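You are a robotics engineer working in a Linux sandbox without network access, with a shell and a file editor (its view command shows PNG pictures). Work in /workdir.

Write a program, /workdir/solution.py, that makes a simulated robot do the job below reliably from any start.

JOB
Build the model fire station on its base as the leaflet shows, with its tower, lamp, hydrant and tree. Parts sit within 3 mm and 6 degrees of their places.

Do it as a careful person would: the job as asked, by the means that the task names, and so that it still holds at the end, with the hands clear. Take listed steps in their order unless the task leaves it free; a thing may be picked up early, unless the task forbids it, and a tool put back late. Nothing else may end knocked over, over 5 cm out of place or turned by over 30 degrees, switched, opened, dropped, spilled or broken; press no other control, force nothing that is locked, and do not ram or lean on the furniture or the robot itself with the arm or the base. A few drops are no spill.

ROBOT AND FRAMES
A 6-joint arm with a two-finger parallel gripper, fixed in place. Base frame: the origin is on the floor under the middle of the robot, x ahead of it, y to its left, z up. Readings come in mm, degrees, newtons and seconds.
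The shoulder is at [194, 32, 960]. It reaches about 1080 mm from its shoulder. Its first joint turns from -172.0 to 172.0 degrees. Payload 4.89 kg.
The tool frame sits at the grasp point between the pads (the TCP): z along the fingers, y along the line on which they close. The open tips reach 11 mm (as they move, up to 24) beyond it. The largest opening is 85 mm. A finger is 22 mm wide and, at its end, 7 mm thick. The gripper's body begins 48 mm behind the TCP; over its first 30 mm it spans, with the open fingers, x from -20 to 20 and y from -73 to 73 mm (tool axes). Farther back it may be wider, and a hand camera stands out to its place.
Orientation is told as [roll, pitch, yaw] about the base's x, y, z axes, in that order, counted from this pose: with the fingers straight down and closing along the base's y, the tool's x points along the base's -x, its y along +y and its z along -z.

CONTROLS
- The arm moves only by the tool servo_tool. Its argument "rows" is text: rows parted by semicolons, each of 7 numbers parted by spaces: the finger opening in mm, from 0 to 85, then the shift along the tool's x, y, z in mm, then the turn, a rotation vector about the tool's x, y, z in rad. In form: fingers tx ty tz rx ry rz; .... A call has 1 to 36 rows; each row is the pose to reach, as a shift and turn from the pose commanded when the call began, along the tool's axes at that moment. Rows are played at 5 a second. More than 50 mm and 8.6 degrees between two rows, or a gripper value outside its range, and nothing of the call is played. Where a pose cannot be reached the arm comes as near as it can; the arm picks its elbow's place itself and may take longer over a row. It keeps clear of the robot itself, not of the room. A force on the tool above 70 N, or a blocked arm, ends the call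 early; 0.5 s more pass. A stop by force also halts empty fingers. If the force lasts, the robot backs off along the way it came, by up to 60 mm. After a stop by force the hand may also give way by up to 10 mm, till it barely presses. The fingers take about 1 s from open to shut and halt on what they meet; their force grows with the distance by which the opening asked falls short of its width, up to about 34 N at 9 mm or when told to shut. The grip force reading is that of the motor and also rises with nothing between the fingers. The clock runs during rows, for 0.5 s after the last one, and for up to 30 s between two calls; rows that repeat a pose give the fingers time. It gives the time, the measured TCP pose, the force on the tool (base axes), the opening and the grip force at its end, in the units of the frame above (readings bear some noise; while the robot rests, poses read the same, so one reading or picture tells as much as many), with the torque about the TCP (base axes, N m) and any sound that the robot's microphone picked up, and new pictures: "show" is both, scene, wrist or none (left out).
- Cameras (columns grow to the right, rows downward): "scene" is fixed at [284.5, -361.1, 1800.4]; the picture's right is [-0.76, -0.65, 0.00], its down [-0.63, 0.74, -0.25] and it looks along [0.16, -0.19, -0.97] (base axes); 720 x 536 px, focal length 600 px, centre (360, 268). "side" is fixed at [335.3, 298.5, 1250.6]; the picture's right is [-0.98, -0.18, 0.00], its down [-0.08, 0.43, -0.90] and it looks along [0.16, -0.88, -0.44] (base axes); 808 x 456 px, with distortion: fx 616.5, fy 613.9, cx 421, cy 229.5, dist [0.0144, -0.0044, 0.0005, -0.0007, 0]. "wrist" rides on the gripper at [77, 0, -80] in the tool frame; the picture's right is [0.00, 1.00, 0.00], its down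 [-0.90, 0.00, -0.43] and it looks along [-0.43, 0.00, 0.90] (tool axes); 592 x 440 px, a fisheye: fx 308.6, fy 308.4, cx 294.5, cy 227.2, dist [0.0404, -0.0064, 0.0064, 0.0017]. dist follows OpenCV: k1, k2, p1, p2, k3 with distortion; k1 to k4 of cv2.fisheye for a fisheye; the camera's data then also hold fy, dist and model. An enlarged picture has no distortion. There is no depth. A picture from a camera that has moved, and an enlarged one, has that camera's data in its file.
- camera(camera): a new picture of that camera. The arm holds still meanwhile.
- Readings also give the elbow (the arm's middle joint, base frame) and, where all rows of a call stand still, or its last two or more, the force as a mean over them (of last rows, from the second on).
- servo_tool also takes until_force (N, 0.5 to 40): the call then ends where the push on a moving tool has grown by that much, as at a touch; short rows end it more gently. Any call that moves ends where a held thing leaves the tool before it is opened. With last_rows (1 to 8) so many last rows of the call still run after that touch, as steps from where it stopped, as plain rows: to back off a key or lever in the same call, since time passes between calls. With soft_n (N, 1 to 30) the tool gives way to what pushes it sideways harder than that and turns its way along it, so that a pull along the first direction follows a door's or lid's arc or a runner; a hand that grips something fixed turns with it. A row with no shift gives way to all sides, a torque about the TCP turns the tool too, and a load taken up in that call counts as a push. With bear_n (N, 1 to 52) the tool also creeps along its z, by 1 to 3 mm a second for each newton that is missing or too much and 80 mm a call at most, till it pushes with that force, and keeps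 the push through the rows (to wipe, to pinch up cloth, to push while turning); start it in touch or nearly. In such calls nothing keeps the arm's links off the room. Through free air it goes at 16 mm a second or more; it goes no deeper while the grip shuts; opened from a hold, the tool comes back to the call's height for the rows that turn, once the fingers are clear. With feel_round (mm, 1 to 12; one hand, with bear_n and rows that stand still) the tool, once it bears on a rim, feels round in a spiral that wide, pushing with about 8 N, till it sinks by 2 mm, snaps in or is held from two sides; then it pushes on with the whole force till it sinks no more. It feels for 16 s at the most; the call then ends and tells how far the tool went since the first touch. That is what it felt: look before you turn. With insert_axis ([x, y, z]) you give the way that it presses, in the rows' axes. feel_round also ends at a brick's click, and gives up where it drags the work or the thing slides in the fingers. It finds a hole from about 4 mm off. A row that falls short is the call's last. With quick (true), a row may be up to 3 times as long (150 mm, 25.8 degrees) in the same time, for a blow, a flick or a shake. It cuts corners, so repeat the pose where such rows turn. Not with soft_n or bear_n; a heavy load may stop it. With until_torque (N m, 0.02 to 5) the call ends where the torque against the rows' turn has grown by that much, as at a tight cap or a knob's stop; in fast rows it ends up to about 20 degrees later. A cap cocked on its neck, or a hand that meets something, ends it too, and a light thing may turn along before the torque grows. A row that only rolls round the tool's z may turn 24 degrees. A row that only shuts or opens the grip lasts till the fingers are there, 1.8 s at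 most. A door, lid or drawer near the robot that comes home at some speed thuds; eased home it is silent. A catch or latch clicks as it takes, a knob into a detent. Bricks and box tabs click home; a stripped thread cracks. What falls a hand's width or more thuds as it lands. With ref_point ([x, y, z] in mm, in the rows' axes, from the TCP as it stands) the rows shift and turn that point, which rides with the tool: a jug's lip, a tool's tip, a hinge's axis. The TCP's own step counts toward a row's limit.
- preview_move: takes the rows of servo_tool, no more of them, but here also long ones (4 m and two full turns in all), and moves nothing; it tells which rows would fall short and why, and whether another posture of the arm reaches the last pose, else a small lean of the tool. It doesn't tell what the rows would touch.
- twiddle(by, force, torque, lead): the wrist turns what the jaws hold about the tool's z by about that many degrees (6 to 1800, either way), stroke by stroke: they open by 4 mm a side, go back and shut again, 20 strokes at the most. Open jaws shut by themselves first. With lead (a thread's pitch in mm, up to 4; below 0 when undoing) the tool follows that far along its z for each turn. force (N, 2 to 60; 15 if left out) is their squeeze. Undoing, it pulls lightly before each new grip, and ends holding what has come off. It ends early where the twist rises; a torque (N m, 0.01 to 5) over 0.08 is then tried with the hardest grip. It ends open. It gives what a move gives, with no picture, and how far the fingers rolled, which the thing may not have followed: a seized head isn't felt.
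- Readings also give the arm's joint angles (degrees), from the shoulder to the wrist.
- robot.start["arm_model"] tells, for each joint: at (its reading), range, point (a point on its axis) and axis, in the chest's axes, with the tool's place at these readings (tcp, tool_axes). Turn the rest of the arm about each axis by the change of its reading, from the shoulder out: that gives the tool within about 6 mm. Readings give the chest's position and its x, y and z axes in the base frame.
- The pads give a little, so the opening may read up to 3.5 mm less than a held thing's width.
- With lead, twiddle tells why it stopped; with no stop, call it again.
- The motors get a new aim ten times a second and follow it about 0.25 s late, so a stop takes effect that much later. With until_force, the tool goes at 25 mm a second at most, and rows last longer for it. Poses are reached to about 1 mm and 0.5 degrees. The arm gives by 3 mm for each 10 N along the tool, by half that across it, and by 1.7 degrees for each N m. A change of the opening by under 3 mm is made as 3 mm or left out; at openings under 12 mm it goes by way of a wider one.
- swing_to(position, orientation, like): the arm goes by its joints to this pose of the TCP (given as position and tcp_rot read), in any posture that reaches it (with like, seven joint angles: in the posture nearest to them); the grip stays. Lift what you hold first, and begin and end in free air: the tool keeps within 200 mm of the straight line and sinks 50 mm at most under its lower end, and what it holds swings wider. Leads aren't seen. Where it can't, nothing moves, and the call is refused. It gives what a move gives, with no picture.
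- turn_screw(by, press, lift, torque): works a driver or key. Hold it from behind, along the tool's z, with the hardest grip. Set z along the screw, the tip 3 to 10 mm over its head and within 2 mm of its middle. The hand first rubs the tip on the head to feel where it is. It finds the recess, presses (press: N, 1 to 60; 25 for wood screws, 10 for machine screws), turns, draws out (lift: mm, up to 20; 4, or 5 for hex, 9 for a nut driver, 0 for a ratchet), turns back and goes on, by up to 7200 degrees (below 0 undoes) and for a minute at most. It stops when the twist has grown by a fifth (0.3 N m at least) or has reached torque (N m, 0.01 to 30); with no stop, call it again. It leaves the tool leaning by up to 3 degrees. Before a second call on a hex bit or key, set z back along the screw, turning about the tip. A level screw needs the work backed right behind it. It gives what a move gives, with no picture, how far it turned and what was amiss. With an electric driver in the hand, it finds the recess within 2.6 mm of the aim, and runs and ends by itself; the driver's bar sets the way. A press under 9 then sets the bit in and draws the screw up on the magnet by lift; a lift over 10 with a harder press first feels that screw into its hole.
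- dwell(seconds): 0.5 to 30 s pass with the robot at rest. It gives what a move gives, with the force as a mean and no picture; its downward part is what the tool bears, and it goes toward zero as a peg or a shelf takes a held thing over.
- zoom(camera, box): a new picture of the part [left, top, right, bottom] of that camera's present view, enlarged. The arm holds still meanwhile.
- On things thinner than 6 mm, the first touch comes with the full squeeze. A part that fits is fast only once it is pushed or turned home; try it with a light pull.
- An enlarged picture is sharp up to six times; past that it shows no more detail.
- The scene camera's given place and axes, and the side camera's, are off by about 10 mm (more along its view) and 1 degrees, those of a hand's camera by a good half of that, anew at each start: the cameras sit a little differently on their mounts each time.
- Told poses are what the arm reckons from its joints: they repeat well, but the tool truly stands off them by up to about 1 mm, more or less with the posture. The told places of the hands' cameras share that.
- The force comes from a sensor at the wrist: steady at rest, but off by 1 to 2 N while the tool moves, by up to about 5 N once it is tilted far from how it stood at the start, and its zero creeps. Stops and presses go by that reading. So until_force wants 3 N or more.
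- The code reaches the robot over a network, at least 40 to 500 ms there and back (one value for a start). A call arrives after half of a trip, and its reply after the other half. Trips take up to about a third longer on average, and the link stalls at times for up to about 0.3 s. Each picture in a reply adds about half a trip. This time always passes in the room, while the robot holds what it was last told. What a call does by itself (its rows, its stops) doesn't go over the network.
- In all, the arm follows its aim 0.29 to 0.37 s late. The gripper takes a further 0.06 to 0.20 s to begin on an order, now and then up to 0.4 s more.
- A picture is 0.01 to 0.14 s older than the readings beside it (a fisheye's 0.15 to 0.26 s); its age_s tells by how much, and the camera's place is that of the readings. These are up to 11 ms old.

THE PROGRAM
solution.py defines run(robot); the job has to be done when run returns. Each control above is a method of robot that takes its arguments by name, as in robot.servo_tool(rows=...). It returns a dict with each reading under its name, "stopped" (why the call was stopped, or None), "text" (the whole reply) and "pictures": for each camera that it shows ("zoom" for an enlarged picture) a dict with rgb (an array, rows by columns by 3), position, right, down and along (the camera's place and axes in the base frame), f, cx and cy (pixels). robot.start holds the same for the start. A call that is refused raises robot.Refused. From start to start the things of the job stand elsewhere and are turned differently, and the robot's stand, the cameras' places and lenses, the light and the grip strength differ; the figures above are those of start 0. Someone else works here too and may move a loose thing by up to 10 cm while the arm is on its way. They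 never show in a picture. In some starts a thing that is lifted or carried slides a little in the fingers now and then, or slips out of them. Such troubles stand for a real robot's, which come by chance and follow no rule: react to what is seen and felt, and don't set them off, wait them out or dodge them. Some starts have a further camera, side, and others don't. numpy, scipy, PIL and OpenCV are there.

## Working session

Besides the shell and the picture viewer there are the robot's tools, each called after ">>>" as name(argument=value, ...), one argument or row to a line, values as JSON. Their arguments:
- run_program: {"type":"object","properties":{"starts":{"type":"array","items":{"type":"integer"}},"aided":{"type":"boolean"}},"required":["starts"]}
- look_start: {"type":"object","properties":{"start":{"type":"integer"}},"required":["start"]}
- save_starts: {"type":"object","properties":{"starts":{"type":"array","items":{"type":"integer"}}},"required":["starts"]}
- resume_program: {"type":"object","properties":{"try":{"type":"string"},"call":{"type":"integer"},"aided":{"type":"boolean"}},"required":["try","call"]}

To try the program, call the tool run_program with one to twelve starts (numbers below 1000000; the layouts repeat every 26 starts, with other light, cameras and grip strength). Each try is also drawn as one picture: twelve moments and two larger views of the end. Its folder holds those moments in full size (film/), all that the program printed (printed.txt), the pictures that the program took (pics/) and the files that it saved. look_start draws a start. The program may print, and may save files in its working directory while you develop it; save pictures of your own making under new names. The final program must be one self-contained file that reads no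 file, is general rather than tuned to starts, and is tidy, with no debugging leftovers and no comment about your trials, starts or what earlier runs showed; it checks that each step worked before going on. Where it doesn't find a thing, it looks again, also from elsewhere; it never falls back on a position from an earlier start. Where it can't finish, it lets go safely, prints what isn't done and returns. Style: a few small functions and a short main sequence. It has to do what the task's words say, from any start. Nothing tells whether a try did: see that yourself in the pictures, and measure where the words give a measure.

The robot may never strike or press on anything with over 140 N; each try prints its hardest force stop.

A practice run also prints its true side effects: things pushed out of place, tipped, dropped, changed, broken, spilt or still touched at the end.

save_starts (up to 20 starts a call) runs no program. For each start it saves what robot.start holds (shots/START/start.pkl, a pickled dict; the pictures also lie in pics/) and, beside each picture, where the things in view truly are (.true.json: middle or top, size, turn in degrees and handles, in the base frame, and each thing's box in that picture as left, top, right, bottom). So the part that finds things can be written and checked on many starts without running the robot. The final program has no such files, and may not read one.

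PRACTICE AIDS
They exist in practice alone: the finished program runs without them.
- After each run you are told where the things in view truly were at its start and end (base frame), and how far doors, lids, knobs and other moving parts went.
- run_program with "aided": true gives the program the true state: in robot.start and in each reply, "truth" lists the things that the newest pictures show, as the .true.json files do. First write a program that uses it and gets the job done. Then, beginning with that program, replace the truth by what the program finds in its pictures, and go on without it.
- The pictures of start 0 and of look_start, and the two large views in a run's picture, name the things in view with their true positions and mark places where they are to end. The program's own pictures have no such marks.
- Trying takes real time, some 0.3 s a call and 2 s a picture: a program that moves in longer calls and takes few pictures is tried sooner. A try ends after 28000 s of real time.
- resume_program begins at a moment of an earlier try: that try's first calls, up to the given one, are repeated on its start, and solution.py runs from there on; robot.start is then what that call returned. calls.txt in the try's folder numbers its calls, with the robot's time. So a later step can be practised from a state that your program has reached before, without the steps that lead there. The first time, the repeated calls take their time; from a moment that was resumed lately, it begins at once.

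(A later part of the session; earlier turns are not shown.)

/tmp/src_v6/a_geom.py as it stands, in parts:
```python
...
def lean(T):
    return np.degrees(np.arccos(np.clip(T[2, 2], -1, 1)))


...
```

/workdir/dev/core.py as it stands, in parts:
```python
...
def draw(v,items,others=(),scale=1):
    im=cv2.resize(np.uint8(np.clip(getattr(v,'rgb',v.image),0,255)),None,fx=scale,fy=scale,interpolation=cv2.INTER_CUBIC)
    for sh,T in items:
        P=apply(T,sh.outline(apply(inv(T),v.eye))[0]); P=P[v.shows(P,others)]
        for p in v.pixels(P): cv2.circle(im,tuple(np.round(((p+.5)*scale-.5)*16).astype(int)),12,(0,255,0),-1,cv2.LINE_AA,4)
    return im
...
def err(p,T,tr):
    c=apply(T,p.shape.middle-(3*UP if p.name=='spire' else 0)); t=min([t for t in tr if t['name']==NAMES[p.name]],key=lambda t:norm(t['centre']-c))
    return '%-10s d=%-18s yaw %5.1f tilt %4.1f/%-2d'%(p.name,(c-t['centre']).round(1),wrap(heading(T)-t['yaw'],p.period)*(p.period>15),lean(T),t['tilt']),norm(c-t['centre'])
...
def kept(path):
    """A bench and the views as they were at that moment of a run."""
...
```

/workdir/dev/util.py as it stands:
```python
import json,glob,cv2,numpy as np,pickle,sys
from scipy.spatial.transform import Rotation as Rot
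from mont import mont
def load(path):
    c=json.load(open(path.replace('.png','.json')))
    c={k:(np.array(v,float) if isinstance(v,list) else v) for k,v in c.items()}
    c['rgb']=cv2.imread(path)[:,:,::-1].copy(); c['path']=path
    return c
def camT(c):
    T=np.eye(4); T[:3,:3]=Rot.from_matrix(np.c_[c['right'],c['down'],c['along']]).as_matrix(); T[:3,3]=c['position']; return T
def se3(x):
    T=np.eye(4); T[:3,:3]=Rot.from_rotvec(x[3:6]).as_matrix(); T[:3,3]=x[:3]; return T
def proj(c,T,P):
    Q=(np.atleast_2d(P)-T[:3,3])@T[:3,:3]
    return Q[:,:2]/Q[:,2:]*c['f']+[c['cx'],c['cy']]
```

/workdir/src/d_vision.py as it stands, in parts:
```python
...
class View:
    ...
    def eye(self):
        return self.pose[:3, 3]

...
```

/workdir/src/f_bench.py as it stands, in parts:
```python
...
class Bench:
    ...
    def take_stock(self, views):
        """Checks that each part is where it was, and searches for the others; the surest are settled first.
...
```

```bash
cd /workdir; cat dev/story.py dev/rep.py dev/t19.py dev/bm.sh; python3 dev/rep.py runs/041_*; ls runs/041_start299/*.pkl runs/041_start303/*.pkl
```

```text
import sys,re
run=sys.argv[1]; lo,hi=(int(sys.argv[2]),int(sys.argv[3])) if len(sys.argv)>3 else (19,9999); pat=sys.argv[4] if len(sys.argv)>4 else 'find|plan|TROUBLE|push'
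for l in open(f'/workdir/runs/{run}/log.txt'):
    m=re.match(r'\[(\d+) \d+\] +(\w+)',l)
    if m and lo<=int(m[1])<=hi and re.fullmatch(pat,m[2]) and 'find base' not in l and '0.66 False' not in l and 'cost inf' not in l:
        l=re.sub(r'\((-?[\d. -]+\|[\d. -]+)\)',lambda m:'('+re.sub(r'-?\d+\.\d+',lambda n:str(round(float(n[0]),1) if abs(float(n[0]))<9 and abs(float(n[0]))>.25 else round(float(n[0]))),m[1])+')',l.replace("'",""))
        print(re.sub(r' +',' ',re.sub(r'^\[(\d+) \d+\]',r'\1',l.strip())).replace('TRUE-est','d')[:170])
import sys,re,json,glob
import numpy as np
num=lambda s:[float(v) for v in re.findall(r'-?\d+\.?\d*',s)]
for run in sys.argv[1:]:
    print('==',run)
    L=open(run+'/log.txt').read().split('\n'); qs=[]
    for l in L:
        w=l.split(' ')
        if len(w)<3 or not l.startswith('['): continue
        k=w[2] or w[4]; P=[np.array(num(p)) for p in re.findall(r'\((-?[\d. -]+\|[\d. -]+)\)',l)]; show=False
        te=re.search(r'TRUE-est \[([^\]]*)\]',l); te=np.array(num(te.group(1))) if te else np.zeros(3)
        if 'spire' in l or abs(te[2]+3)<.8: te[2]=0
        bad=np.linalg.norm(te)>2.2
        if k=='find': show='0.66 False' not in l and (bad or 'False' in l) or (num(l.split("(")[0])[-1]<.55)
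        elif k=='hold':
            q=[float(v) for v in re.findall(r'\) (-?\d\.\d\d)',l)]; show=bad or max(q[1:])>q[0]+.04 or q[0]<.68
        elif k=='top': show=float(w[-2])*1.2>float(w[-1])
        elif k=='stock': show=float(w[-2])<.5 and float(w[-1])>.4
        elif k=='measure':
            q=float(re.findall(r'\) (\d\.\d\d)',l)[0]); show=bad or q<.62 or abs(P[0][:3]).max()>1.2 or abs(P[0][3:]).max()>2
        elif k=='lower':
            to=float(w[5]); show=(to>0 and P[0][2]>to+1.2) or (to<0 and abs(P[0][2])>1.6)
        elif k=='plan': show='inf' in l or num(l.split('cost')[1])[0]>7
        elif k=='calibrated': show=float(w[-1])<.72
        elif k=='known': show=len(w)>3
        elif k in('guess','settled','gripped','board','rough','gain'): show=False
        else: show=True
        if show: print("  ",(l.split("(")[0]+" ".join(l.split(") ")[i].split("(")[-1]+" q%.2f;"%q[i] for i in sorted({0,int(np.argmax(np.array(q)-[0,.04,.07,.06,.09][:len(q)]))}))+l[l.find(" TRUE"):] if k=="hold" else l[:200]).replace("'",""))
    try: R=[json.loads(l) for l in open(run+'/replies.txt')]
    except Exception: continue
    for r in R:
        t=[l[:90] for l in r.get('text','').split('\n') if any(w in l for w in ('heard','left the','slid','out of reach','blocked'))]
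        if t: print('   call',r['n'],t)
# the first stock-taking of recorded runs
from core import *
runs=sorted(glob.glob('../runs/0[234]*/k00[1-4]*.pkl'))[int(sys.argv[1])::2]; bad=0; n=0; low=[]
for f in runs:
    b,by,views,d=kept(f); k=int(f[-8:-4])
    if d['thing'] or any(p.pose is not None for p in b.parts) or not d['truth']: continue
    tr=list({(t['name'],tuple(t['centre'])):t for r in map(json.loads,open(os.path.dirname(f)+'/replies.txt')) if k-19<=r['n']<=k for t in r.get('truth') or []}.values())
    t0=time.time(); LOG.clear(); b.take_stock(views); n+=1
    E=[p.name+' None' if p.pose is None else err(p,p.pose,tr)[0] for p in b.parts if p.pose is None or err(p,p.pose,tr)[1]>4 or 5<lean(p.pose)<175]
    low+=[(l[3],l[1]) for l in LOG if l[0]=='find' and l[4] and float(l[3])<.55]
    if E: print(f[8:20],'%.0fs'%(time.time()-t0),E); bad+=1
print(n,'bad',bad,sorted(low))
cd /workdir/dev; python3 bm.py run 0 2 "$2" > /tmp/bm0.txt 2>&1 & python3 bm.py run 1 2 "$2" > /tmp/bm1.txt 2>&1; wait
sort -k2 /tmp/bm0.txt /tmp/bm1.txt > /tmp/bm_$1.txt; for w in close wide; do echo $w $(grep $w /tmp/bm_$1.txt | cut -d' ' -f1 | sort | uniq -c); done; awk '{s+=$NF} END {print s" s"}' /tmp/bm_$1.txt
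== runs/041_start294
   [209 538] find roof 2 0.53 ((748.59 -735.99 748.64 | -0.00 0.00 4.34), TRUE-est [ 1.4 -0.  -0.1] tilt 0)
   [219 614] measure roof (0.79 0.69 0.05 | 0.00 -0.06 0.04) 0.57 TRUE-est [1.3 0.2 0.6] tilt 0
   [224 623] measure roof (0.74 0.23 0.31 | -0.19 -0.25 -0.52) 0.61 TRUE-est [1.  0.9 0.6] tilt 0
   [227 634] hold 70.0 0.03 -0.01 -0.03 | 0.02 -0.06 0.08 q0.67; TRUE-est [0.1 1.7 0.4] tilt 0
   [253 693] hold 38.1 -0.02 -0.09 -0.01 | 0.57 0.06 -0.01 q0.49; -0.36 -0.26 14.05 | 0.56 -0.19 0.02 q0.89; TRUE-est [  1.5  -0.  -14.2] tilt 1
   [312 832] hold 40.0 0.14 -0.01 -0.02 | -0.03 -0.05 0.06 q0.93; TRUE-est [ 1.3  0.1 -4. ] tilt 0
   [317 841]   lower -6 (-0.14 0.18 3.78 | 0.14 0.12 0.03) [0.1 0.5 1. ] 40.0 [stopped in row 13: the force on the tool]
   [319 843] hold 40.0 0.31 0.39 0.33 | 0.14 -0.08 0.12 q0.46; -0.02 0.03 2.98 | 0.06 -0.20 0.06 q0.87; TRUE-est [ 1.3  0.5 -7.2] tilt 0
== runs/041_start299
   [21 56] find right wall 4 0.67 ((536.84 -382.05 745.18 | -17.31 -2.14 -89.00), TRUE-est [148.7 134.3   4.9] tilt 0)
   [21 56] find name wall 4 0.71 ((693.44 -143.37 810.03 | 47.20 85.48 -40.06), TRUE-est [-146.2 -221.8  -46.9] tilt 0)
   [59 176] known right wall 0.17 1.00
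   [86 244] find right wall 2 0.52 ((438.81 -309.68 922.44 | -141.55 -31.65 -112.75), TRUE-est [267.8  -5.4 -84.5] tilt 0)
   [90 261] find right wall 4 0.35 False
   [90 261] TROUBLE the right wall is not where it was []
   [103 301] find right wall 4 0.67 ((547.42 -338.59 777.73 | -95.99 77.20 173.72), TRUE-est [176.9  39.4  33.2] tilt 0)
   [103 301] find name wall 4 0.55 False
   [103 301] find name wall 4 0.35 False
   [103 301] find name wall 4 0.30 ((699.30 -114.08 748.04 | -0.00 -0.00 -91.18), TRUE-est [-1.513e+02 -2.669e+02  1.000e-01] tilt 0)
   [107 341] find right wall 2 0.23 ((535.99 -437.60 790.16 | -91.15 70.97 -1.32), TRUE-est [187.8  54.7  20.1] tilt 0)
   [111 357] find right wall 4 0.35 False
   [111 357] TROUBLE the right wall is not where it was []
   [124 412] find right wall 4 0.55 False
   [124 412] find name wall 4 0.55 False
   [124 412] find right wall 4 0.44 ((721.78 -194.34 779.49 | -107.67 90.00 0.00), TRUE-est [-11.1   8.5  10.5] tilt 0)
   [124 412] find name wall 4 0.60 ((545.77 -374.02 767.43 | -4.21 16.78 -90.61), TRUE-est [  1.1  -2.4 -18.6] tilt 0)
   [128 453] find right wall 2 0.23 ((686.33 -197.19 779.55 | -81.31 90.00 0.00), TRUE-est [ 5.4  9.8 10.4] tilt 0)
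   [132 476] find right wall 4 0.35 False
   [132 476] TROUBLE the right wall is not where it was []
   [145 523] find right wall 4 0.55 False
   [145 523] find name wall 4 0.55 False
   [145 523] find right wall 4 0.66 ((543.88 -343.21 760.98 | -15.38 36.38 -99.37), TRUE-est [173.1  27.6  16.5] tilt 0)
   [145 523] find name wall 4 0.35 False
   [145 523] find name wall 4 0.29 ((699.88 -114.90 748.00 | -0.00 0.00 -91.86), TRUE-est [-1.519e+02 -2.661e+02  1.000e-01] tilt 0)
   [149 563] find right wall 2 0.52 ((493.74 -356.25 870.36 | 42.43 34.74 -59.47), TRUE-est [245.6  44.8 -85.7] tilt 0)
   [153 580] find right wall 4 0.35 False
   [153 580] TROUBLE the right wall is not where it was []
   [166 621] stock name wall 0.48 0.98
   [166 621] find right wall 4 0.60 ((546.99 -440.63 778.72 | -95.29 73.20 -6.14), TRUE-est [176.2  57.8  32.4] tilt 0)
   [166 621] find name wall 4 0.55 False
   [166 621] find name wall 4 0.35 False
   [166 621] find name wall 4 0.32 ((680.56 -164.60 851.53 | 144.11 -26.53 -119.98), TRUE-est [-121.6 -216.1  -76. ] tilt 0)
   [170 661] find right wall 2 0.31 ((547.06 -352.82 758.82 | -23.75 -21.56 -78.46), TRUE-est [163.2  -5.3  15.6] tilt 0)
   [174 679] find right wall 4 0.40 ((678.29 -178.26 814.78 | 9.43 -62.38 50.06), TRUE-est [ 37.9  64.7 -43.9] tilt 0)
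   [174 679] plan right wall cost 7.7 ((3.09 0.00 89.56 | 180.00 12.00 180.00), 30, (724.05 -481.17 767.79 | -0.00 -0.00 -0.07))
   [176 697] known right wall 0.09 1.00 name wall 0.25 1.00
   [179 706] measure right wall (-0.17 0.75 -0.20 | 0.03 0.00 -0.02) 0.24 TRUE-est [ 37.9  64.7 -43.9] tilt 0
   [179 706] GIVEN UP right wall
   [179 706] TROUBLE the right wall is not where it was []
   [192 736] stock name wall 0.26 1.00
   [192 736] find name wall 4 0.55 False
   [192 736] find name wall 4 0.63 ((546.59 -384.22 755.28 | 4.83 7.09 91.32), TRUE-est [ 0.1  1.2 -7. ] tilt 0)
   [196 757] plan left door cost inf None
   [280 992] find name wall 2 0.65 ((423.73 -366.92 923.72 | -102.36 47.31 -41.16), TRUE-est [ 116.   -27.4 -157.4] tilt 0)
   [284 1009] find name wall 4 0.35 False
   [284 1009] TROUBLE the name wall is not where it was []
   [301 1090] find name wall 4 0.55 False
   [301 1090] find name wall 4 0.66 ((547.08 -379.18 753.52 | -0.29 7.33 -89.86), TRUE-est [ 0.8  0.2 -5.2] tilt 0)
   [305 1129] find name wall 2 0.34 ((539.60 -380.49 769.53 | 120.06 0.01 89.93), TRUE-est [-5.3 -0.5  2.4] tilt 0)
   [309 1148] find name wall 4 0.35 False
   [309 1148] TROUBLE the name wall is not where it was []
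   [322 1192] find name wall 4 0.55 False
   [322 1192] find name wall 4 0.64 ((546.71 -384.14 754.67 | 4.66 6.78 91.22), TRUE-est [ 0.   1.2 -6.4] tilt 0)
   [326 1220] find name wall 2 0.55 ((471.45 -409.28 858.18 | 39.40 -28.01 -117.37), TRUE-est [  82.8   18.5 -105. ] tilt 0)
   [330 1238] find name wall 4 0.36 ((547.65 -380.77 747.10 | 0.00 -0.00 89.91), TRUE-est [ 0.4 -0.2  1. ] tilt 0)
   [523 1729] plan lamp cost 8.1 ((-10.00 0.00 75.31 | 180.00 30.00 180.00), 37, (640.27 -333.51 768.26 | -0.00 0.01 29.95))
   [533 1761] measure lamp (-0.11 0.30 -0.03 | -0.05 0.00 -0.00) 0.09 TRUE-est [ 0.1 -0.6 -0.3] tilt 0
   [533 1761] TROUBLE the lamp is not where it was []
   [556 1852] plan lamp cost 8.2 ((-10.00 0.00 75.31 | 180.00 30.00 180.00), 37, (640.44 -333.84 767.87 | -0.00 0.00 29.93))
   [566 1883] measure lamp (-0.20 -0.13 -0.06 | -0.03 -0.02 0.00) 0.09 TRUE-est [ 0.3  0.2 -0.1] tilt 0
   [566 1883] TROUBLE the lamp is not where it was []
   [585 1931] plan lamp cost 9.3 ((10.00 0.00 75.31 | 180.00 -30.00 180.00), 37, (640.38 -333.89 767.84 | 0.00 -0.00 -150.08))
== runs/041_start300
   [22 52] find lamp 4 0.55 False
   [22 52] find lamp 4 0.44 ((360.79 -526.77 740.15 | 0.00 0.00 80.45), TRUE-est [-0.8 -0.2 -0.6] tilt 0)
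   [190 454]   lower 28.5 (0.18 0.23 30.31 | -0.16 0.07 -0.07) [ 1.5 -0.1  0. ] 6.1 [stopped in row 9: the force on the tool ]
   [210 492] known left door 0.27 0.60 right door 0.29 0.49
   [253 580] measure base (-1.42 -0.58 -0.00 | -0.00 0.00 -0.65) 0.90 TRUE-est [-0.1  0.7 -0.1] tilt 0
   [412 953] stock left door 0.31 0.71
   [412 953] stock right door 0.38 0.51
== runs/041_start301
   [133 352] hold 6.0 -0.05 -0.29 -0.00 | -0.02 -0.01 -0.17 q0.47; -1.39 -0.27 14.07 | 0.03 -0.06 -0.04 q0.66; TRUE-est [  0.1  -3.1 -19.9] tilt 1
   [138 362]   lower 4 (0.33 -0.20 61.77 | -0.07 -0.10 0.10) [-0.3  0.2  1. ] 6.0 [stopped in row 10: the force on the tool]
   [139 364]   lower 4 (0.09 -0.01 61.75 | -0.09 -0.33 0.07) [-0.2  0.2  0.3] 6.0 [stopped in row 7: the force on the tool ]
   [141 367] hold 6.0 0.04 -0.38 0.04 | 0.06 -0.04 -0.06 q0.81; TRUE-est [ 0.7 -2.1 -9.5] tilt 1
   [145 376]   lower 4 (-0.03 0.05 61.92 | -0.00 0.11 0.12) [-0.5  0.3  0.7] 6.0 [stopped in row 10: the force on the tool]
   [146 378]   lower 4 (-0.11 0.03 61.93 | -0.01 0.11 0.11) [0.1 0.2 0.7] 6.0 [stopped in row 6: the force on the tool ]
   [148 380] hold 6.0 0.11 -0.22 0.05 | 0.00 -0.04 0.03 q0.74; TRUE-est [ 0.4 -2.  -9.6] tilt 2
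   [152 389]   lower 4 (-0.06 -0.23 59.11 | -0.19 -0.21 0.06) [0.1 0.6 0.2] 6.0 [stopped in row 12: the force on the tool]
   [153 391]   lower 4 (0.11 -0.40 58.74 | -0.19 -0.48 0.07) [-0.2  0.5  0.7] 6.0 [stopped in row 7: the force on the tool ]
   [157 403] hold 6.0 -0.15 -0.02 -0.04 | 0.06 0.08 0.21 q0.86; TRUE-est [ 0.8 -1.4 -6.1] tilt 1
   [159 409]   lower -6 (0.10 0.10 7.28 | -0.07 -0.07 -0.11) [-0.4  0.   0.5] 6.0 [stopped in row 12: the force on the tool]
   [161 411] hold 6.0 0.01 -0.04 0.01 | -0.01 0.04 0.10 q0.88; TRUE-est [ 0.7 -1.4 -6.3] tilt 1
   [163 416]   lower -6 (0.15 0.21 7.26 | -0.05 -0.03 -0.19) [-0.3 -0.3 -0.1] 6.0 [stopped in row 13: the force on the tool]
   [165 418] hold 6.0 -0.01 -0.01 0.02 | 0.05 0.01 0.10 q0.87; TRUE-est [ 0.4 -1.4 -6.5] tilt 1
   [169 427]   lower -6 (0.11 0.17 7.87 | -0.00 0.12 0.24) [ 0.3  0.2 -0.1] 6.0 [stopped in row 12: the force on the tool]
   [170 429] TROUBLE the left door does not go down onto its place []
   [181 453] find base 4 0.68 ((599.65 -386.67 747.81 | -0.00 -0.00 -90.49), TRUE-est [1.4 1.7 0.6] tilt 0)
   [238 636] hold 6.0 0.07 -0.07 0.04 | -0.12 -0.01 0.10 q0.58; 0.06 -0.07 3.95 | 0.03 2.38 0.08 q0.84; TRUE-est [-0.1  1.2 -3.7] tilt 2
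   [290 790] known right door 0.28 0.53
   [362 966] hold 34.0 0.17 -0.01 0.15 | -0.09 -0.01 0.10 q0.45; 0.15 0.01 2.63 | 0.03 0.08 -0.01 q0.86; TRUE-est [ 0.4  0.  -2.6] tilt 1
== runs/041_start302
   [365 910] plan hydrant cost inf None
   [365 910] plan hydrant cost inf None
   [365 910] plan hydrant cost 9.3 ((-18.53 0.00 21.54 | 180.00 38.00 180.00), 36, (479.74 -546.54 753.14 | 0.00 0.00 -75.00))
   [384 970]   lower -6 (-0.57 -0.35 -1.79 | 0.07 0.04 0.07) [0.5 2.1 0.3] 12.4 [stopped in row 16: the force on the tool]
   [452 1138] find base 4 0.38 ((656.34 -355.75 747.26 | -0.00 -0.00 76.87), TRUE-est [-0.3 -0.2  1.1] tilt 0)
== runs/041_start303
   [38 120] TROUBLE the arm was stopped on its way, or lost what it held [stopped in row 12: the held thing left t]
   [51 149] find long wall 4 0.55 False
   [51 149] find left wall 4 0.55 False
   [51 149] find right wall 4 0.55 False
   [51 149] find name wall 4 0.55 False
   [51 149] find long wall 4 0.52 ((666.99 -179.43 759.44 | 71.29 7.27 -88.48), TRUE-est [ 5.6  1.2 -0.8] tilt 72)
   [51 149] find left wall 4 0.64 ((443.62 -372.51 773.86 | 15.69 41.92 100.71), TRUE-est [138.3 147.  -13.8] tilt 9)
   [51 149] find right wall 4 0.63 ((595.74 -96.14 745.83 | -9.06 -0.54 90.14), TRUE-est [-1.1 -0.5  2.8] tilt 9)
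   [51 149] find name wall 4 0.35 False
   [51 149] find name wall 4 0.58 ((647.71 -178.80 801.28 | 35.43 52.98 -55.67), TRUE-est [-201.9 -139.5  -45.1] tilt 0)
   [55 186] find long wall 2 0.39 ((667.14 -179.29 759.13 | 71.22 7.16 -88.71), TRUE-est [ 5.4  0.9 -0.5] tilt 72)
   [59 204] find long wall 4 0.40 ((665.79 -179.04 759.76 | 71.58 7.02 -88.50), TRUE-est [ 6.9  0.7 -0.9] tilt 72)
   [59 204] top long wall 0.99 1.07
   [59 204] plan long wall cost inf None
   [59 204] plan long wall cost inf None
   [59 204] plan long wall cost inf None
   [59 204] plan long wall cost inf None
   [59 204] plan long wall cost inf None
   [59 204] plan long wall cost inf None
   [59 204] plan long wall cost inf None
   [59 204] plan long wall cost 12.8 ((39.66 10.28 41.85 | -90.00 0.00 -142.00), 85, (607.70 -16.38 810.29 | -0.00 90.00 0.00))
   [64 245] measure name wall (0.57 0.97 0.25 | -0.04 0.03 0.03) 0.67 TRUE-est [-201.9 -139.5  -45.1] tilt 0
   [69 260] TROUBLE the fingers did not close on the name wall []
   [82 288] stock left wall 0.49 1.00
   [82 288] find left wall 4 0.55 False
   [82 288] find left wall 4 0.42 ((444.39 -283.00 776.74 | -57.41 81.41 -145.96), TRUE-est [142.3 127.7   9.9] tilt 9)
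   [86 316] find long wall 2 0.41 ((673.87 -178.78 757.49 | 71.93 7.42 -88.78), TRUE-est [-1.1  0.3  1.6] tilt 72)
   [90 336] find long wall 4 0.39 ((664.68 -179.28 759.91 | 71.53 7.34 -88.81), TRUE-est [ 8.   0.8 -1.1] tilt 72)
   [90 336] top long wall 1.02 0.97
   [90 336] plan long wall cost inf None
   [90 336] plan long wall cost inf None
   [90 336] plan long wall cost inf None
   [90 336] plan long wall cost inf None
   [90 336] plan long wall cost inf None
   [90 336] plan long wall cost inf None
   [90 336] plan long wall cost inf None
   [90 336] plan long wall cost 13.6 ((39.12 13.48 41.85 | -90.00 0.00 -135.00), 85, (607.70 -16.38 810.29 | -0.00 90.00 0.00))
   [95 380] measure name wall (-0.29 -0.89 -0.15 | 0.03 -0.01 0.02) 0.34 TRUE-est [-203.  -139.1  -45.1] tilt 0
   [95 380] TROUBLE the name wall is not where it was []
   [112 419] find long wall 2 0.41 ((674.00 -178.65 756.89 | 71.91 7.39 -88.82), TRUE-est [-1.3  0.1  2.2] tilt 72)
   [116 439] find long wall 4 0.44 ((673.89 -178.67 756.97 | 71.72 7.39 -88.79), TRUE-est [-1.2  0.2  2. ] tilt 72)
   [116 439] plan long wall cost inf None
   [116 439] plan long wall cost inf None
   [116 439] plan long wall cost inf None
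   [116 439] plan long wall cost inf None
   [116 439] plan long wall cost inf None
   [116 439] plan long wall cost inf None
   [116 439] plan long wall cost inf None
   [116 439] plan long wall cost 13.6 ((1.40 13.39 41.85 | -90.00 0.00 -142.00), 85, (607.70 -16.38 810.29 | -0.00 90.00 0.00))
   [121 480] measure name wall (-0.40 -0.89 0.02 | 0.03 -0.01 0.02) 0.34 TRUE-est [-203.  -139.1  -45.1] tilt 0
   [121 480] TROUBLE the name wall is not where it was []
   [138 520] find long wall 2 0.43 ((673.69 -178.71 757.13 | 71.76 7.39 -88.86), TRUE-est [-1.   0.2  1.9] tilt 72)
   [142 539] find long wall 4 0.44 ((673.70 -178.71 757.03 | 71.76 7.33 -88.82), TRUE-est [-1.   0.2  2. ] tilt 72)
   [142 539] plan long wall cost inf None
   [142 539] plan long wall cost inf None
   [142 539] plan long wall cost inf None
   [142 539] plan long wall cost inf None
   [142 539] plan long wall cost inf None
   [142 539] plan long wall cost inf None
   [142 539] plan long wall cost inf None
   [142 539] plan long wall cost 13.9 ((0.12 13.48 41.85 | -90.00 0.00 -135.00), 85, (607.70 -16.38 810.29 | -0.00 90.00 0.00))
   [147 581] measure name wall (-0.48 0.69 -1.27 | 0.15 -0.07 -0.14) 0.68 TRUE-est [-203.  -139.1  -45.1] tilt 0
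   [152 596] GIVEN UP long wall
   [152 596] TROUBLE the fingers did not close on the name wall []
   [169 637] find left wall 2 0.21 ((438.04 -414.13 777.11 | -90.03 75.89 0.02), TRUE-est [150.  175.3  12.9] tilt 9)
   [173 652] find left wall 4 0.37 ((566.24 -404.20 799.50 | 45.40 31.18 160.16), TRUE-est [ 26.  174.  -34.6] tilt 9)
   [173 652] plan left wall cost inf None
   [175 682] known left wall 0.11 1.00
   [178 688] measure left wall (0.03 0.52 0.48 | 0.01 -0.01 0.02) 0.17 TRUE-est [ 26.  174.  -34.6] tilt 9
   [178 688] TROUBLE the left wall is not where it was []
   [191 718] stock left wall 0.15 1.00
   [209 762] hold 5.9 0.10 -0.18 0.01 | 0.52 0.08 -0.12 q0.76; 0.56 -0.20 9.37 | 0.50 0.20 -0.09 q0.86; TRUE-est [-1.3 -0.4 -8.9] tilt 0
   [272 922] hold 5.9 0.08 -0.02 0.03 | 0.01 0.04 0.00 q0.73; 0.22 -0.02 4.13 | 0.04 -2.93 0.01 q0.88; TRUE-est [-0.1 -0.  -2.9] tilt 3
   [332 1063]   lower 28.5 (-0.45 0.23 29.80 | 0.00 -0.10 -0.13) [0.5 0.5 1.4] 5.9 [stopped in row 9: the force on the tool ]
   [485 1416] plan hydrant cost 12.9 ((-6.71 0.00 30.77 | 180.00 38.00 180.00), 20, (535.45 -440.68 767.37 | -0.01 -0.03 -29.78))
   [504 1465]   lower -6 (-0.79 0.21 6.52 | -0.00 -0.04 0.05) [ 0.6 -0.6 -1.4] 11.9 [stopped in row 9: the force on the tool ]
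   [511 1475]   lower -6 (-0.29 0.14 6.59 | -0.07 -0.08 -0.01) [ 0.8  0.2 -1. ] 11.9 [stopped in row 9: the force on the tool ]
   [516 1482]   lower -6 (0.12 0.24 6.65 | -0.04 -0.18 0.02) [ 0.6  0.  -0.5] 11.9 [stopped in row 8: the force on the tool ]
   [522 1504]   lower -6 (0.05 -0.16 7.99 | 0.08 0.22 -0.15) [ 0.1  0.2 -0.8] 11.9 [stopped in row 13: the force on the tool]
   [527 1513]   lower -6 (-0.97 0.13 7.54 | 0.06 -0.04 0.25) [ 0.  -0.1 -1.3] 11.9 [stopped in row 13: the force on the tool]
   [531 1520]   lower -6 (-0.33 -0.66 7.57 | 0.08 -0.13 -0.26) [ 0.8 -0.3 -0.8] 11.9 [stopped in row 12: the force on the tool]
   [532 1522] TROUBLE the hydrant does not go down onto its place []
   [547 1557] stock hydrant 0.31 1.00
   [547 1557] find hydrant 4 0.55 ((353.18 -504.86 739.24 | 0.00 -0.00 163.23), TRUE-est [-4.2 -1.1 -1.7] tilt 89)
   [556 1590] plan hydrant cost inf None
   [556 1590] plan hydrant cost inf None
   [556 1590] plan hydrant cost inf None
   [556 1590] plan hydrant cost inf None
   [556 1590] plan hydrant cost inf None
   [556 1590] plan hydrant cost inf None
   [556 1590] plan hydrant cost inf None
   [556 1590] plan hydrant cost inf None
   [556 1590] plan hydrant cost inf None
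   [556 1590] plan hydrant cost inf None
   [556 1590] push hydrant ((335.26 -504.84 776.38 | 162.25 -11.97 -45.85), array([79., 32.,  0.]))
   [566 1646] find hydrant 2 0.34 ((358.74 -499.05 758.07 | 87.04 -0.83 104.56), TRUE-est [-18.   -9.1 -12.5] tilt 89)
   [570 1662] plan hydrant cost inf None
   [570 1662] plan hydrant cost inf None
   [570 1662] plan hydrant cost 9.8 ((-18.53 0.00 21.54 | 180.00 38.00 180.00), 36, (429.85 -456.53 753.29 | 0.00 0.00 -75.00))
   [603 1761] measure hydrant (-0.20 -0.14 -0.00 | 0.00 0.00 0.00) 0.19 TRUE-est [ -5.5 -66.6   0.5] tilt 0
   [603 1761] TROUBLE the hydrant is not where it was []
   [616 1805] stock hydrant 0.05 1.00
   call 38 ['stopped in row 12: the held thing left the tool; the commanded pose is now the measured on']
== runs/041_start304
   [128 347] hold 6.0 0.03 -0.13 0.01 | 0.00 -0.01 -0.00 q0.60; 0.12 -0.04 6.07 | 0.10 -3.23 0.01 q0.82; TRUE-est [-0.8 -0.3 -5.5] tilt 3
   [136 364]   lower 4 (-0.17 0.03 54.22 | 0.08 0.13 0.23) [-0.5  0.9  0.4] 6.0 [stopped in row 13: the force on the tool]
   [137 366]   lower 4 (-0.19 -0.08 54.11 | 0.08 0.14 0.23) [-0.6  0.9  1.5] 6.0 [stopped in row 6: the force on the tool ]
   [139 369] hold 6.0 0.01 -0.14 0.01 | -0.02 -0.02 0.04 q0.73; 0.10 -0.00 4.28 | 0.07 -2.34 0.02 q0.81; TRUE-est [-0.5  0.2 -3.4] tilt 3
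   [219 560] known left door 0.30 0.47 right door 0.30 0.50
   [283 714] hold 34.0 -0.21 -0.02 -0.13 | -0.11 0.10 0.06 q0.46; 0.11 -0.04 3.25 | 0.01 0.19 0.02 q0.87; TRUE-est [ 0.1 -0.1 -3.4] tilt 0
== runs/041_start305
== runs/041_start306
   [21 62] find belfry 4 0.55 False
   [21 62] find belfry 4 0.49 ((361.06 -755.58 746.33 | -14.55 -6.21 65.62), TRUE-est [-0.1  1.4  1. ] tilt 16)
   [197 534]   lower 28.5 (0.21 0.14 30.48 | 0.01 0.10 0.01) [ 0.1  1.1 -0.9] 6.0 [stopped in row 9: the force on the tool ]
   [285 747] hold 34.0 0.05 0.07 -0.03 | -0.02 0.03 0.05 q0.45; 1.34 0.04 3.12 | 0.03 0.21 -0.02 q0.81; TRUE-est [ 0.2  1.3 -3.4] tilt 1
== runs/041_start307
   [218 614] known right door 0.27 0.47
   [245 678] known right door 0.39 0.51
== runs/041_start308
   [38 122] TROUBLE the arm was stopped on its way, or lost what it held [stopped in row 5: the held thing left th]
   [99 278] hold 6.1 -0.07 -0.15 -0.04 | -0.16 0.15 0.12 q0.76; 0.40 -0.09 5.85 | 0.05 0.09 0.01 q0.88; TRUE-est [-0.5 -0.1 -6.6] tilt 0
   [229 609] plan roof cost 13.3 ((-0.00 -3.43 32.04 | -180.00 45.00 -90.00), 85, (577.59 -489.46 852.92 | -0.01 -0.08 -84.18))
   [321 850] hold 40.0 0.13 0.01 -0.07 | 0.05 -0.09 -0.01 q0.89; TRUE-est [ 0.7 -0.2 -4.5] tilt 0
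   [422 1129] stock belfry 0.44 0.48
   call 38 ['stopped in row 5: the held thing left the tool; the commanded pose is now the measured one']
== runs/041_start309
   [202 531] known right door 0.27 0.46
   [272 700] hold 33.6 0.00 0.02 0.00 | 0.09 -0.04 0.02 q0.46; 0.28 0.01 8.97 | -0.19 -0.02 0.08 q0.87; TRUE-est [-0.   0.3 -8.4] tilt 0
runs/041_start299/k0021.pkl
runs/041_start299/k0090.pkl
runs/041_start299/k0103.pkl
runs/041_start299/k0111.pkl
runs/041_start299/k0124.pkl
runs/041_start299/k0132.pkl
runs/041_start299/k0145.pkl
runs/041_start299/k0153.pkl
runs/041_start299/k0166.pkl
runs/041_start299/k0174.pkl
runs/041_start299/k0192.pkl
runs/041_start299/k0284.pkl
runs/041_start299/k0301.pkl
runs/041_start299/k0309.pkl
runs/041_start299/k0322.pkl
runs/041_start299/k0330.pkl
runs/041_start299/k0552.pkl
runs/041_start299/k0581.pkl
runs/041_start299/k0621.pkl
runs/041_start303/k0022.pkl
runs/041_start303/k0051.pkl
runs/041_start303/k0059.pkl
runs/041_start303/k0082.pkl
runs/041_start303/k0090.pkl
runs/041_start303/k0108.pkl
runs/041_start303/k0116.pkl
runs/041_start303/k0134.pkl
runs/041_start303/k0142.pkl
runs/041_start303/k0165.pkl
runs/041_start303/k0173.pkl
runs/041_start303/k0191.pkl
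runs/041_start303/k0432.pkl
runs/041_start303/k0547.pkl
runs/041_start303/k0556.pkl
runs/041_start303/k0570.pkl
runs/041_start303/k0616.pkl
runs/041_start303/k0684.pkl
```

```bash
cd /workdir/dev; cat > t20.py <<'E'
# stock-taking at a kept moment, with a picture
from core import *
f=sys.argv[1]; b,by,views,d=kept('../runs/'+f); k=int(f[-8:-4]); VERBOSE[0]=len(sys.argv)>2
tr=list({(t['name'],tuple(t['centre'])):t for r in map(json.loads,open('../runs/'+os.path.dirname(f)+'/replies.txt')) if k-(19 if k<30 else 12)<=r['n']<=k for t in r.get('truth') or []}.values())
t0=time.time(); b.take_stock(views); print('%.0f s'%(time.time()-t0))
for p in b.parts:
    if p.pose is None: print(p.name,None)
    elif err(p,p.pose,tr)[1]>3 or lean(p.pose)>5: print(err(p,p.pose,tr)[0])
ims=[draw(v,[(p.shape,p.pose) for p in b.parts if p.pose is not None and not p.built]) for v in views]
cv2.imwrite('v.png',np.vstack([np.hstack(ims[:2]),np.hstack(ims[2:])])[:,:,::-1]); print(ims[0].shape,[v.eye.round() for v in views])
E
python3 t20.py 041_start299/k0021.pkl v | grep -v "^ *$" | head -70
```

```text
  guess 0.00 (726.74 -402.35 780.42 | -0.00 -0.00 -90.03)
  guess 0.80 (718.81 -691.98 760.57 | -0.00 -0.00 94.40)
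find roof 4 0.80 ('(718.81 -691.98 748.07 | -0.00 -0.00 94.40)', '')
  guess 0.02 (750.07 -549.19 823.11 | -0.00 0.00 -85.51)
  guess 0.74 (533.12 -540.73 803.03 | 0.00 -0.00 136.67)
find tower 4 0.74 ('(533.12 -540.73 747.93 | 0.00 -0.00 136.67)', '')
  guess 0.04 (762.30 -411.23 809.87 | 0.00 -0.00 -89.92)
  guess 0.84 (772.65 -200.92 789.79 | 0.00 -0.00 -90.13)
find long wall 4 0.84 ('(772.65 -200.92 747.94 | 0.00 -0.00 -90.13)', '')
  guess 0.02 (666.27 -546.64 802.76 | -0.00 0.00 -89.85)
  guess 0.82 (618.85 -660.85 782.84 | -0.00 0.00 87.79)
find tree 4 0.82 ('(618.85 -660.85 748.09 | -0.00 0.00 87.79)', '')
  guess 0.07 (719.49 -340.86 809.86 | 0.00 -0.00 -0.09)
  guess 0.88 (697.55 -246.10 789.87 | 0.00 -0.00 90.09)
find left wall 4 0.88 ('(697.55 -246.10 748.02 | 0.00 -0.00 90.09)', '')
  guess 0.04 (723.88 -482.66 809.87 | -0.00 -0.00 3.53)
  guess 0.62 (551.44 -376.04 792.08 | -17.35 -2.76 -88.69)
  guess 0.67 (550.51 -381.23 779.35 | -83.02 78.19 -172.67)
find right wall 4 0.67 ('(550.15 -339.39 778.30 | -83.02 78.19 -172.67)', '')
  guess 0.67 (594.77 -783.30 768.27 | 0.00 -0.00 -146.79)
find spire 4 0.67 ('(594.77 -783.30 748.07 | 0.00 -0.00 -146.79)', '')
  guess 0.11 (685.53 -415.00 783.87 | 0.00 0.00 -89.72)
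  guess 0.07 (698.75 -179.27 763.87 | -0.00 0.00 92.03)
  guess 0.43 (693.70 -160.67 811.01 | 74.54 90.00 0.00)
  guess 0.06 (699.48 -190.05 750.97 | 90.00 0.00 -90.16)
find name wall 4 0.66 False
  guess 0.00 (536.33 -540.69 766.42 | 0.00 -0.00 137.75)
  guess 0.58 (482.98 -726.49 766.45 | 0.00 -0.00 119.04)
  guess 0.38 (481.68 -723.69 763.86 | 95.08 -3.06 -148.76)
  guess 0.42 (482.61 -726.69 766.42 | -180.00 0.00 -150.56)
find belfry 4 0.66 False
  guess 0.04 (685.64 -376.31 793.85 | 0.00 0.00 -90.16)
  guess 0.79 (620.69 -245.85 773.79 | -0.00 -0.00 89.89)
find left door 4 0.79 ('(620.69 -245.85 747.94 | -0.00 -0.00 89.89)', '')
  guess 0.05 (682.83 -450.44 793.86 | -0.00 -0.00 -83.22)
  guess 0.67 (620.84 -146.01 773.82 | -0.00 -0.00 90.18)
find right door 4 0.67 ('(620.84 -146.01 747.97 | -0.00 -0.00 90.18)', '')
  guess 0.01 (629.58 -327.77 802.41 | -0.00 -0.00 -90.04)
  guess 0.75 (662.71 -189.78 782.41 | 0.00 -0.00 45.27)
find lamp 4 0.75 ('(662.71 -189.78 748.01 | 0.00 -0.00 45.27)', '')
  guess 0.02 (627.09 -487.49 776.50 | -0.00 0.00 -90.18)
  guess 0.81 (572.22 -430.87 756.66 | 0.00 0.00 158.54)
find hydrant 4 0.81 ('(572.22 -430.87 748.16 | 0.00 0.00 158.54)', '')
  guess 0.14 (685.55 -411.27 783.88 | 0.00 0.00 -90.23)
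  guess 0.02 (697.56 -178.43 763.87 | -0.00 0.00 89.94)
  guess 0.55 (696.69 -160.30 810.89 | 47.85 88.80 -40.43)
  guess 0.06 (699.48 -190.17 750.97 | 90.00 0.00 -90.16)
find name wall 4 0.55 ('(696.22 -144.46 810.66 | 47.85 88.80 -40.43)', '')
  guess 0.00 (532.41 -536.75 766.43 | 0.00 0.00 136.99)
  guess 0.58 (482.98 -726.49 766.45 | 0.00 -0.00 119.04)
  guess 0.38 (483.00 -723.40 765.03 | 90.00 -0.00 -150.05)
  guess 0.46 (485.77 -723.63 766.27 | -180.00 -0.00 -150.01)
find belfry 4 0.58 ('(482.98 -726.49 748.05 | 0.00 -0.00 119.04)', '')
17 s
right wall d=[-147.5 -135.2  -10.7] yaw -82.7 tilt 88.6/0 
name wall  d=[148.7 220.7  46.9] yaw  49.6 tilt 89.2/0 
(592, 592, 3) [array([ 656., -736., 1109.]), array([ 653., -537., 1109.]), array([ 650., -339., 1110.]), array([ 647., -141., 1110.])]
```

View /workdir/dev/v.png

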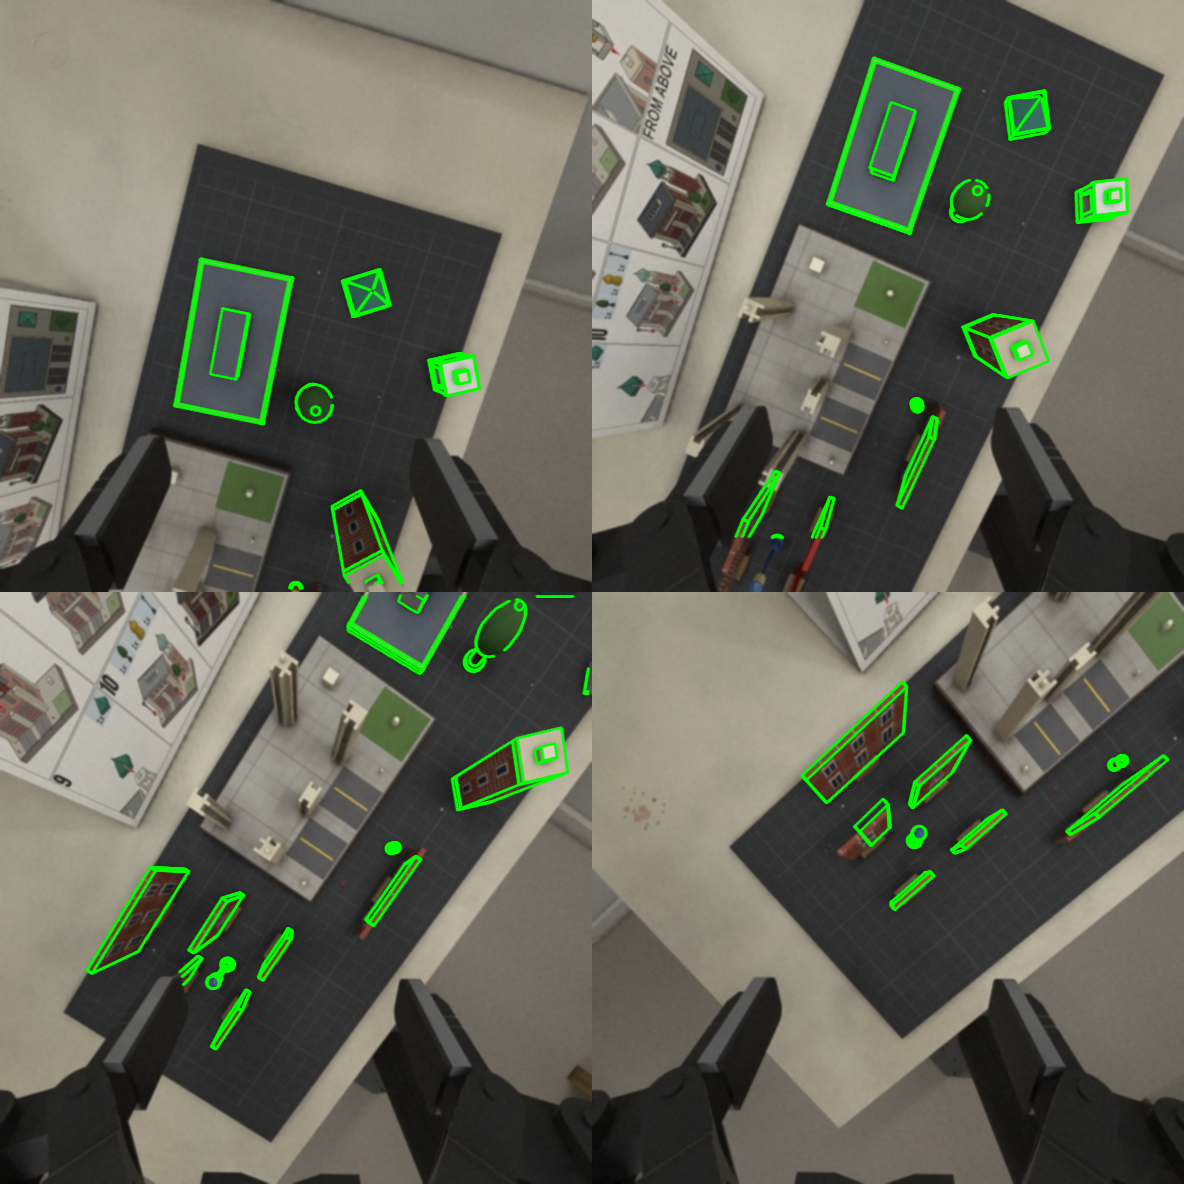

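```bash
cd /workdir/dev; python3 t20.py 041_start303/k0051.pkl v | grep -v "^ *$" | cut -c1-100 | head -60
```

```text
stock left wall 0.91 0.95
stock right wall 0.72 0.95
stock left door 0.99 1.00
stock right door 1.00 1.00
stock name wall 0.92 0.97
stock roof 0.90 1.00
stock tower 0.96 1.00
stock belfry 0.78 1.00
stock spire 1.00 1.00
stock tree 0.91 1.00
stock hydrant 0.92 1.00
stock lamp 0.77 1.00
  guess 0.02 (651.59 -476.49 822.75 | 0.00 -0.00 -92.20)
  guess 0.74 (480.82 -648.66 802.55 | 0.00 0.00 130.42)
find tower 4 0.74 ('(480.82 -648.66 747.45 | 0.00 0.00 130.42)', '')
  guess 0.04 (662.32 -361.76 809.52 | 0.00 -0.00 -90.53)
  guess 0.38 (622.61 -180.93 789.16 | -0.00 -0.00 -72.90)
  guess 0.33 (618.71 -202.38 810.30 | -95.95 90.00 0.00)
  guess 0.02 (635.99 -178.41 750.25 | 90.00 -0.00 -92.83)
find long wall 4 0.66 False
  guess 0.12 (621.09 -294.07 809.48 | -0.00 -0.00 3.96)
  guess 0.35 (623.77 -215.42 786.98 | -1.68 0.53 127.08)
  guess 0.43 (635.32 -195.63 778.80 | -113.14 90.00 0.00)
  guess 0.47 (643.16 -200.99 756.92 | 96.10 4.92 1.46)
find left wall 4 0.66 False
  guess 0.06 (621.16 -429.89 809.49 | 0.00 -0.00 -3.10)
  guess 0.37 (623.93 -216.23 789.13 | -0.00 0.00 130.14)
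  guess 0.41 (640.99 -197.96 779.91 | -151.45 71.88 -43.54)
  guess 0.47 (643.13 -201.01 757.02 | 96.16 4.93 1.47)
find right wall 4 0.66 False
  guess 0.01 (577.38 -360.59 783.49 | 0.00 -0.00 -90.13)
  guess 0.54 (633.34 -181.95 763.14 | -0.00 -0.00 88.56)
  guess 0.39 (602.88 -162.20 810.31 | -94.72 90.00 0.00)
  guess 0.43 (624.79 -184.24 757.35 | 101.22 -9.44 -93.33)
find name wall 4 0.66 False
  guess 0.04 (662.29 -361.74 809.51 | 0.00 -0.00 -90.56)
  guess 0.36 (627.75 -179.75 789.15 | -0.00 -0.00 -75.78)
  guess 0.33 (621.06 -204.83 810.26 | -108.66 90.00 0.00)
  guess 0.02 (635.99 -178.38 750.25 | 90.00 -0.00 -92.82)
find long wall 4 0.55 False
  guess 0.12 (621.08 -294.02 809.48 | -0.00 -0.00 3.81)
  guess 0.36 (623.19 -215.93 789.14 | -0.00 -0.00 128.61)
  guess 0.43 (635.33 -195.66 778.80 | -113.18 90.00 0.00)
  guess 0.47 (643.11 -201.02 757.08 | 96.19 4.96 1.49)
find left wall 4 0.55 False
  guess 0.06 (621.15 -429.88 809.49 | 0.00 -0.00 -3.11)
  guess 0.34 (623.76 -215.43 787.10 | -1.55 0.57 127.26)
  guess 0.40 (631.92 -195.17 778.79 | -115.87 90.00 0.00)
  guess 0.42 (643.32 -200.91 756.50 | 95.93 4.78 1.37)
find right wall 4 0.55 False
  guess 0.07 (583.43 -363.15 783.48 | -0.00 -0.00 -90.12)
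  guess 0.42 (643.95 -182.72 763.15 | -0.00 0.00 88.52)
  guess 0.36 (623.37 -203.78 810.31 | 12.41 90.00 0.00)
  guess 0.42 (623.15 -179.86 750.23 | 90.00 0.00 -90.96)
find name wall 4 0.55 False
  guess 0.04 (662.30 -361.73 809.52 | 0.00 -0.00 -90.56)
  guess 0.39 (622.66 -180.89 789.15 | -0.00 -0.00 -73.17)
  guess 0.33 (612.94 -210.14 810.28 | -99.31 90.00 0.00)
  guess 0.02 (639.27 -179.64 750.26 | 90.00 -0.00 -89.86)
  guess 0.39 (619.84 -179.25 789.13 | -0.00 0.00 -91.31)
```

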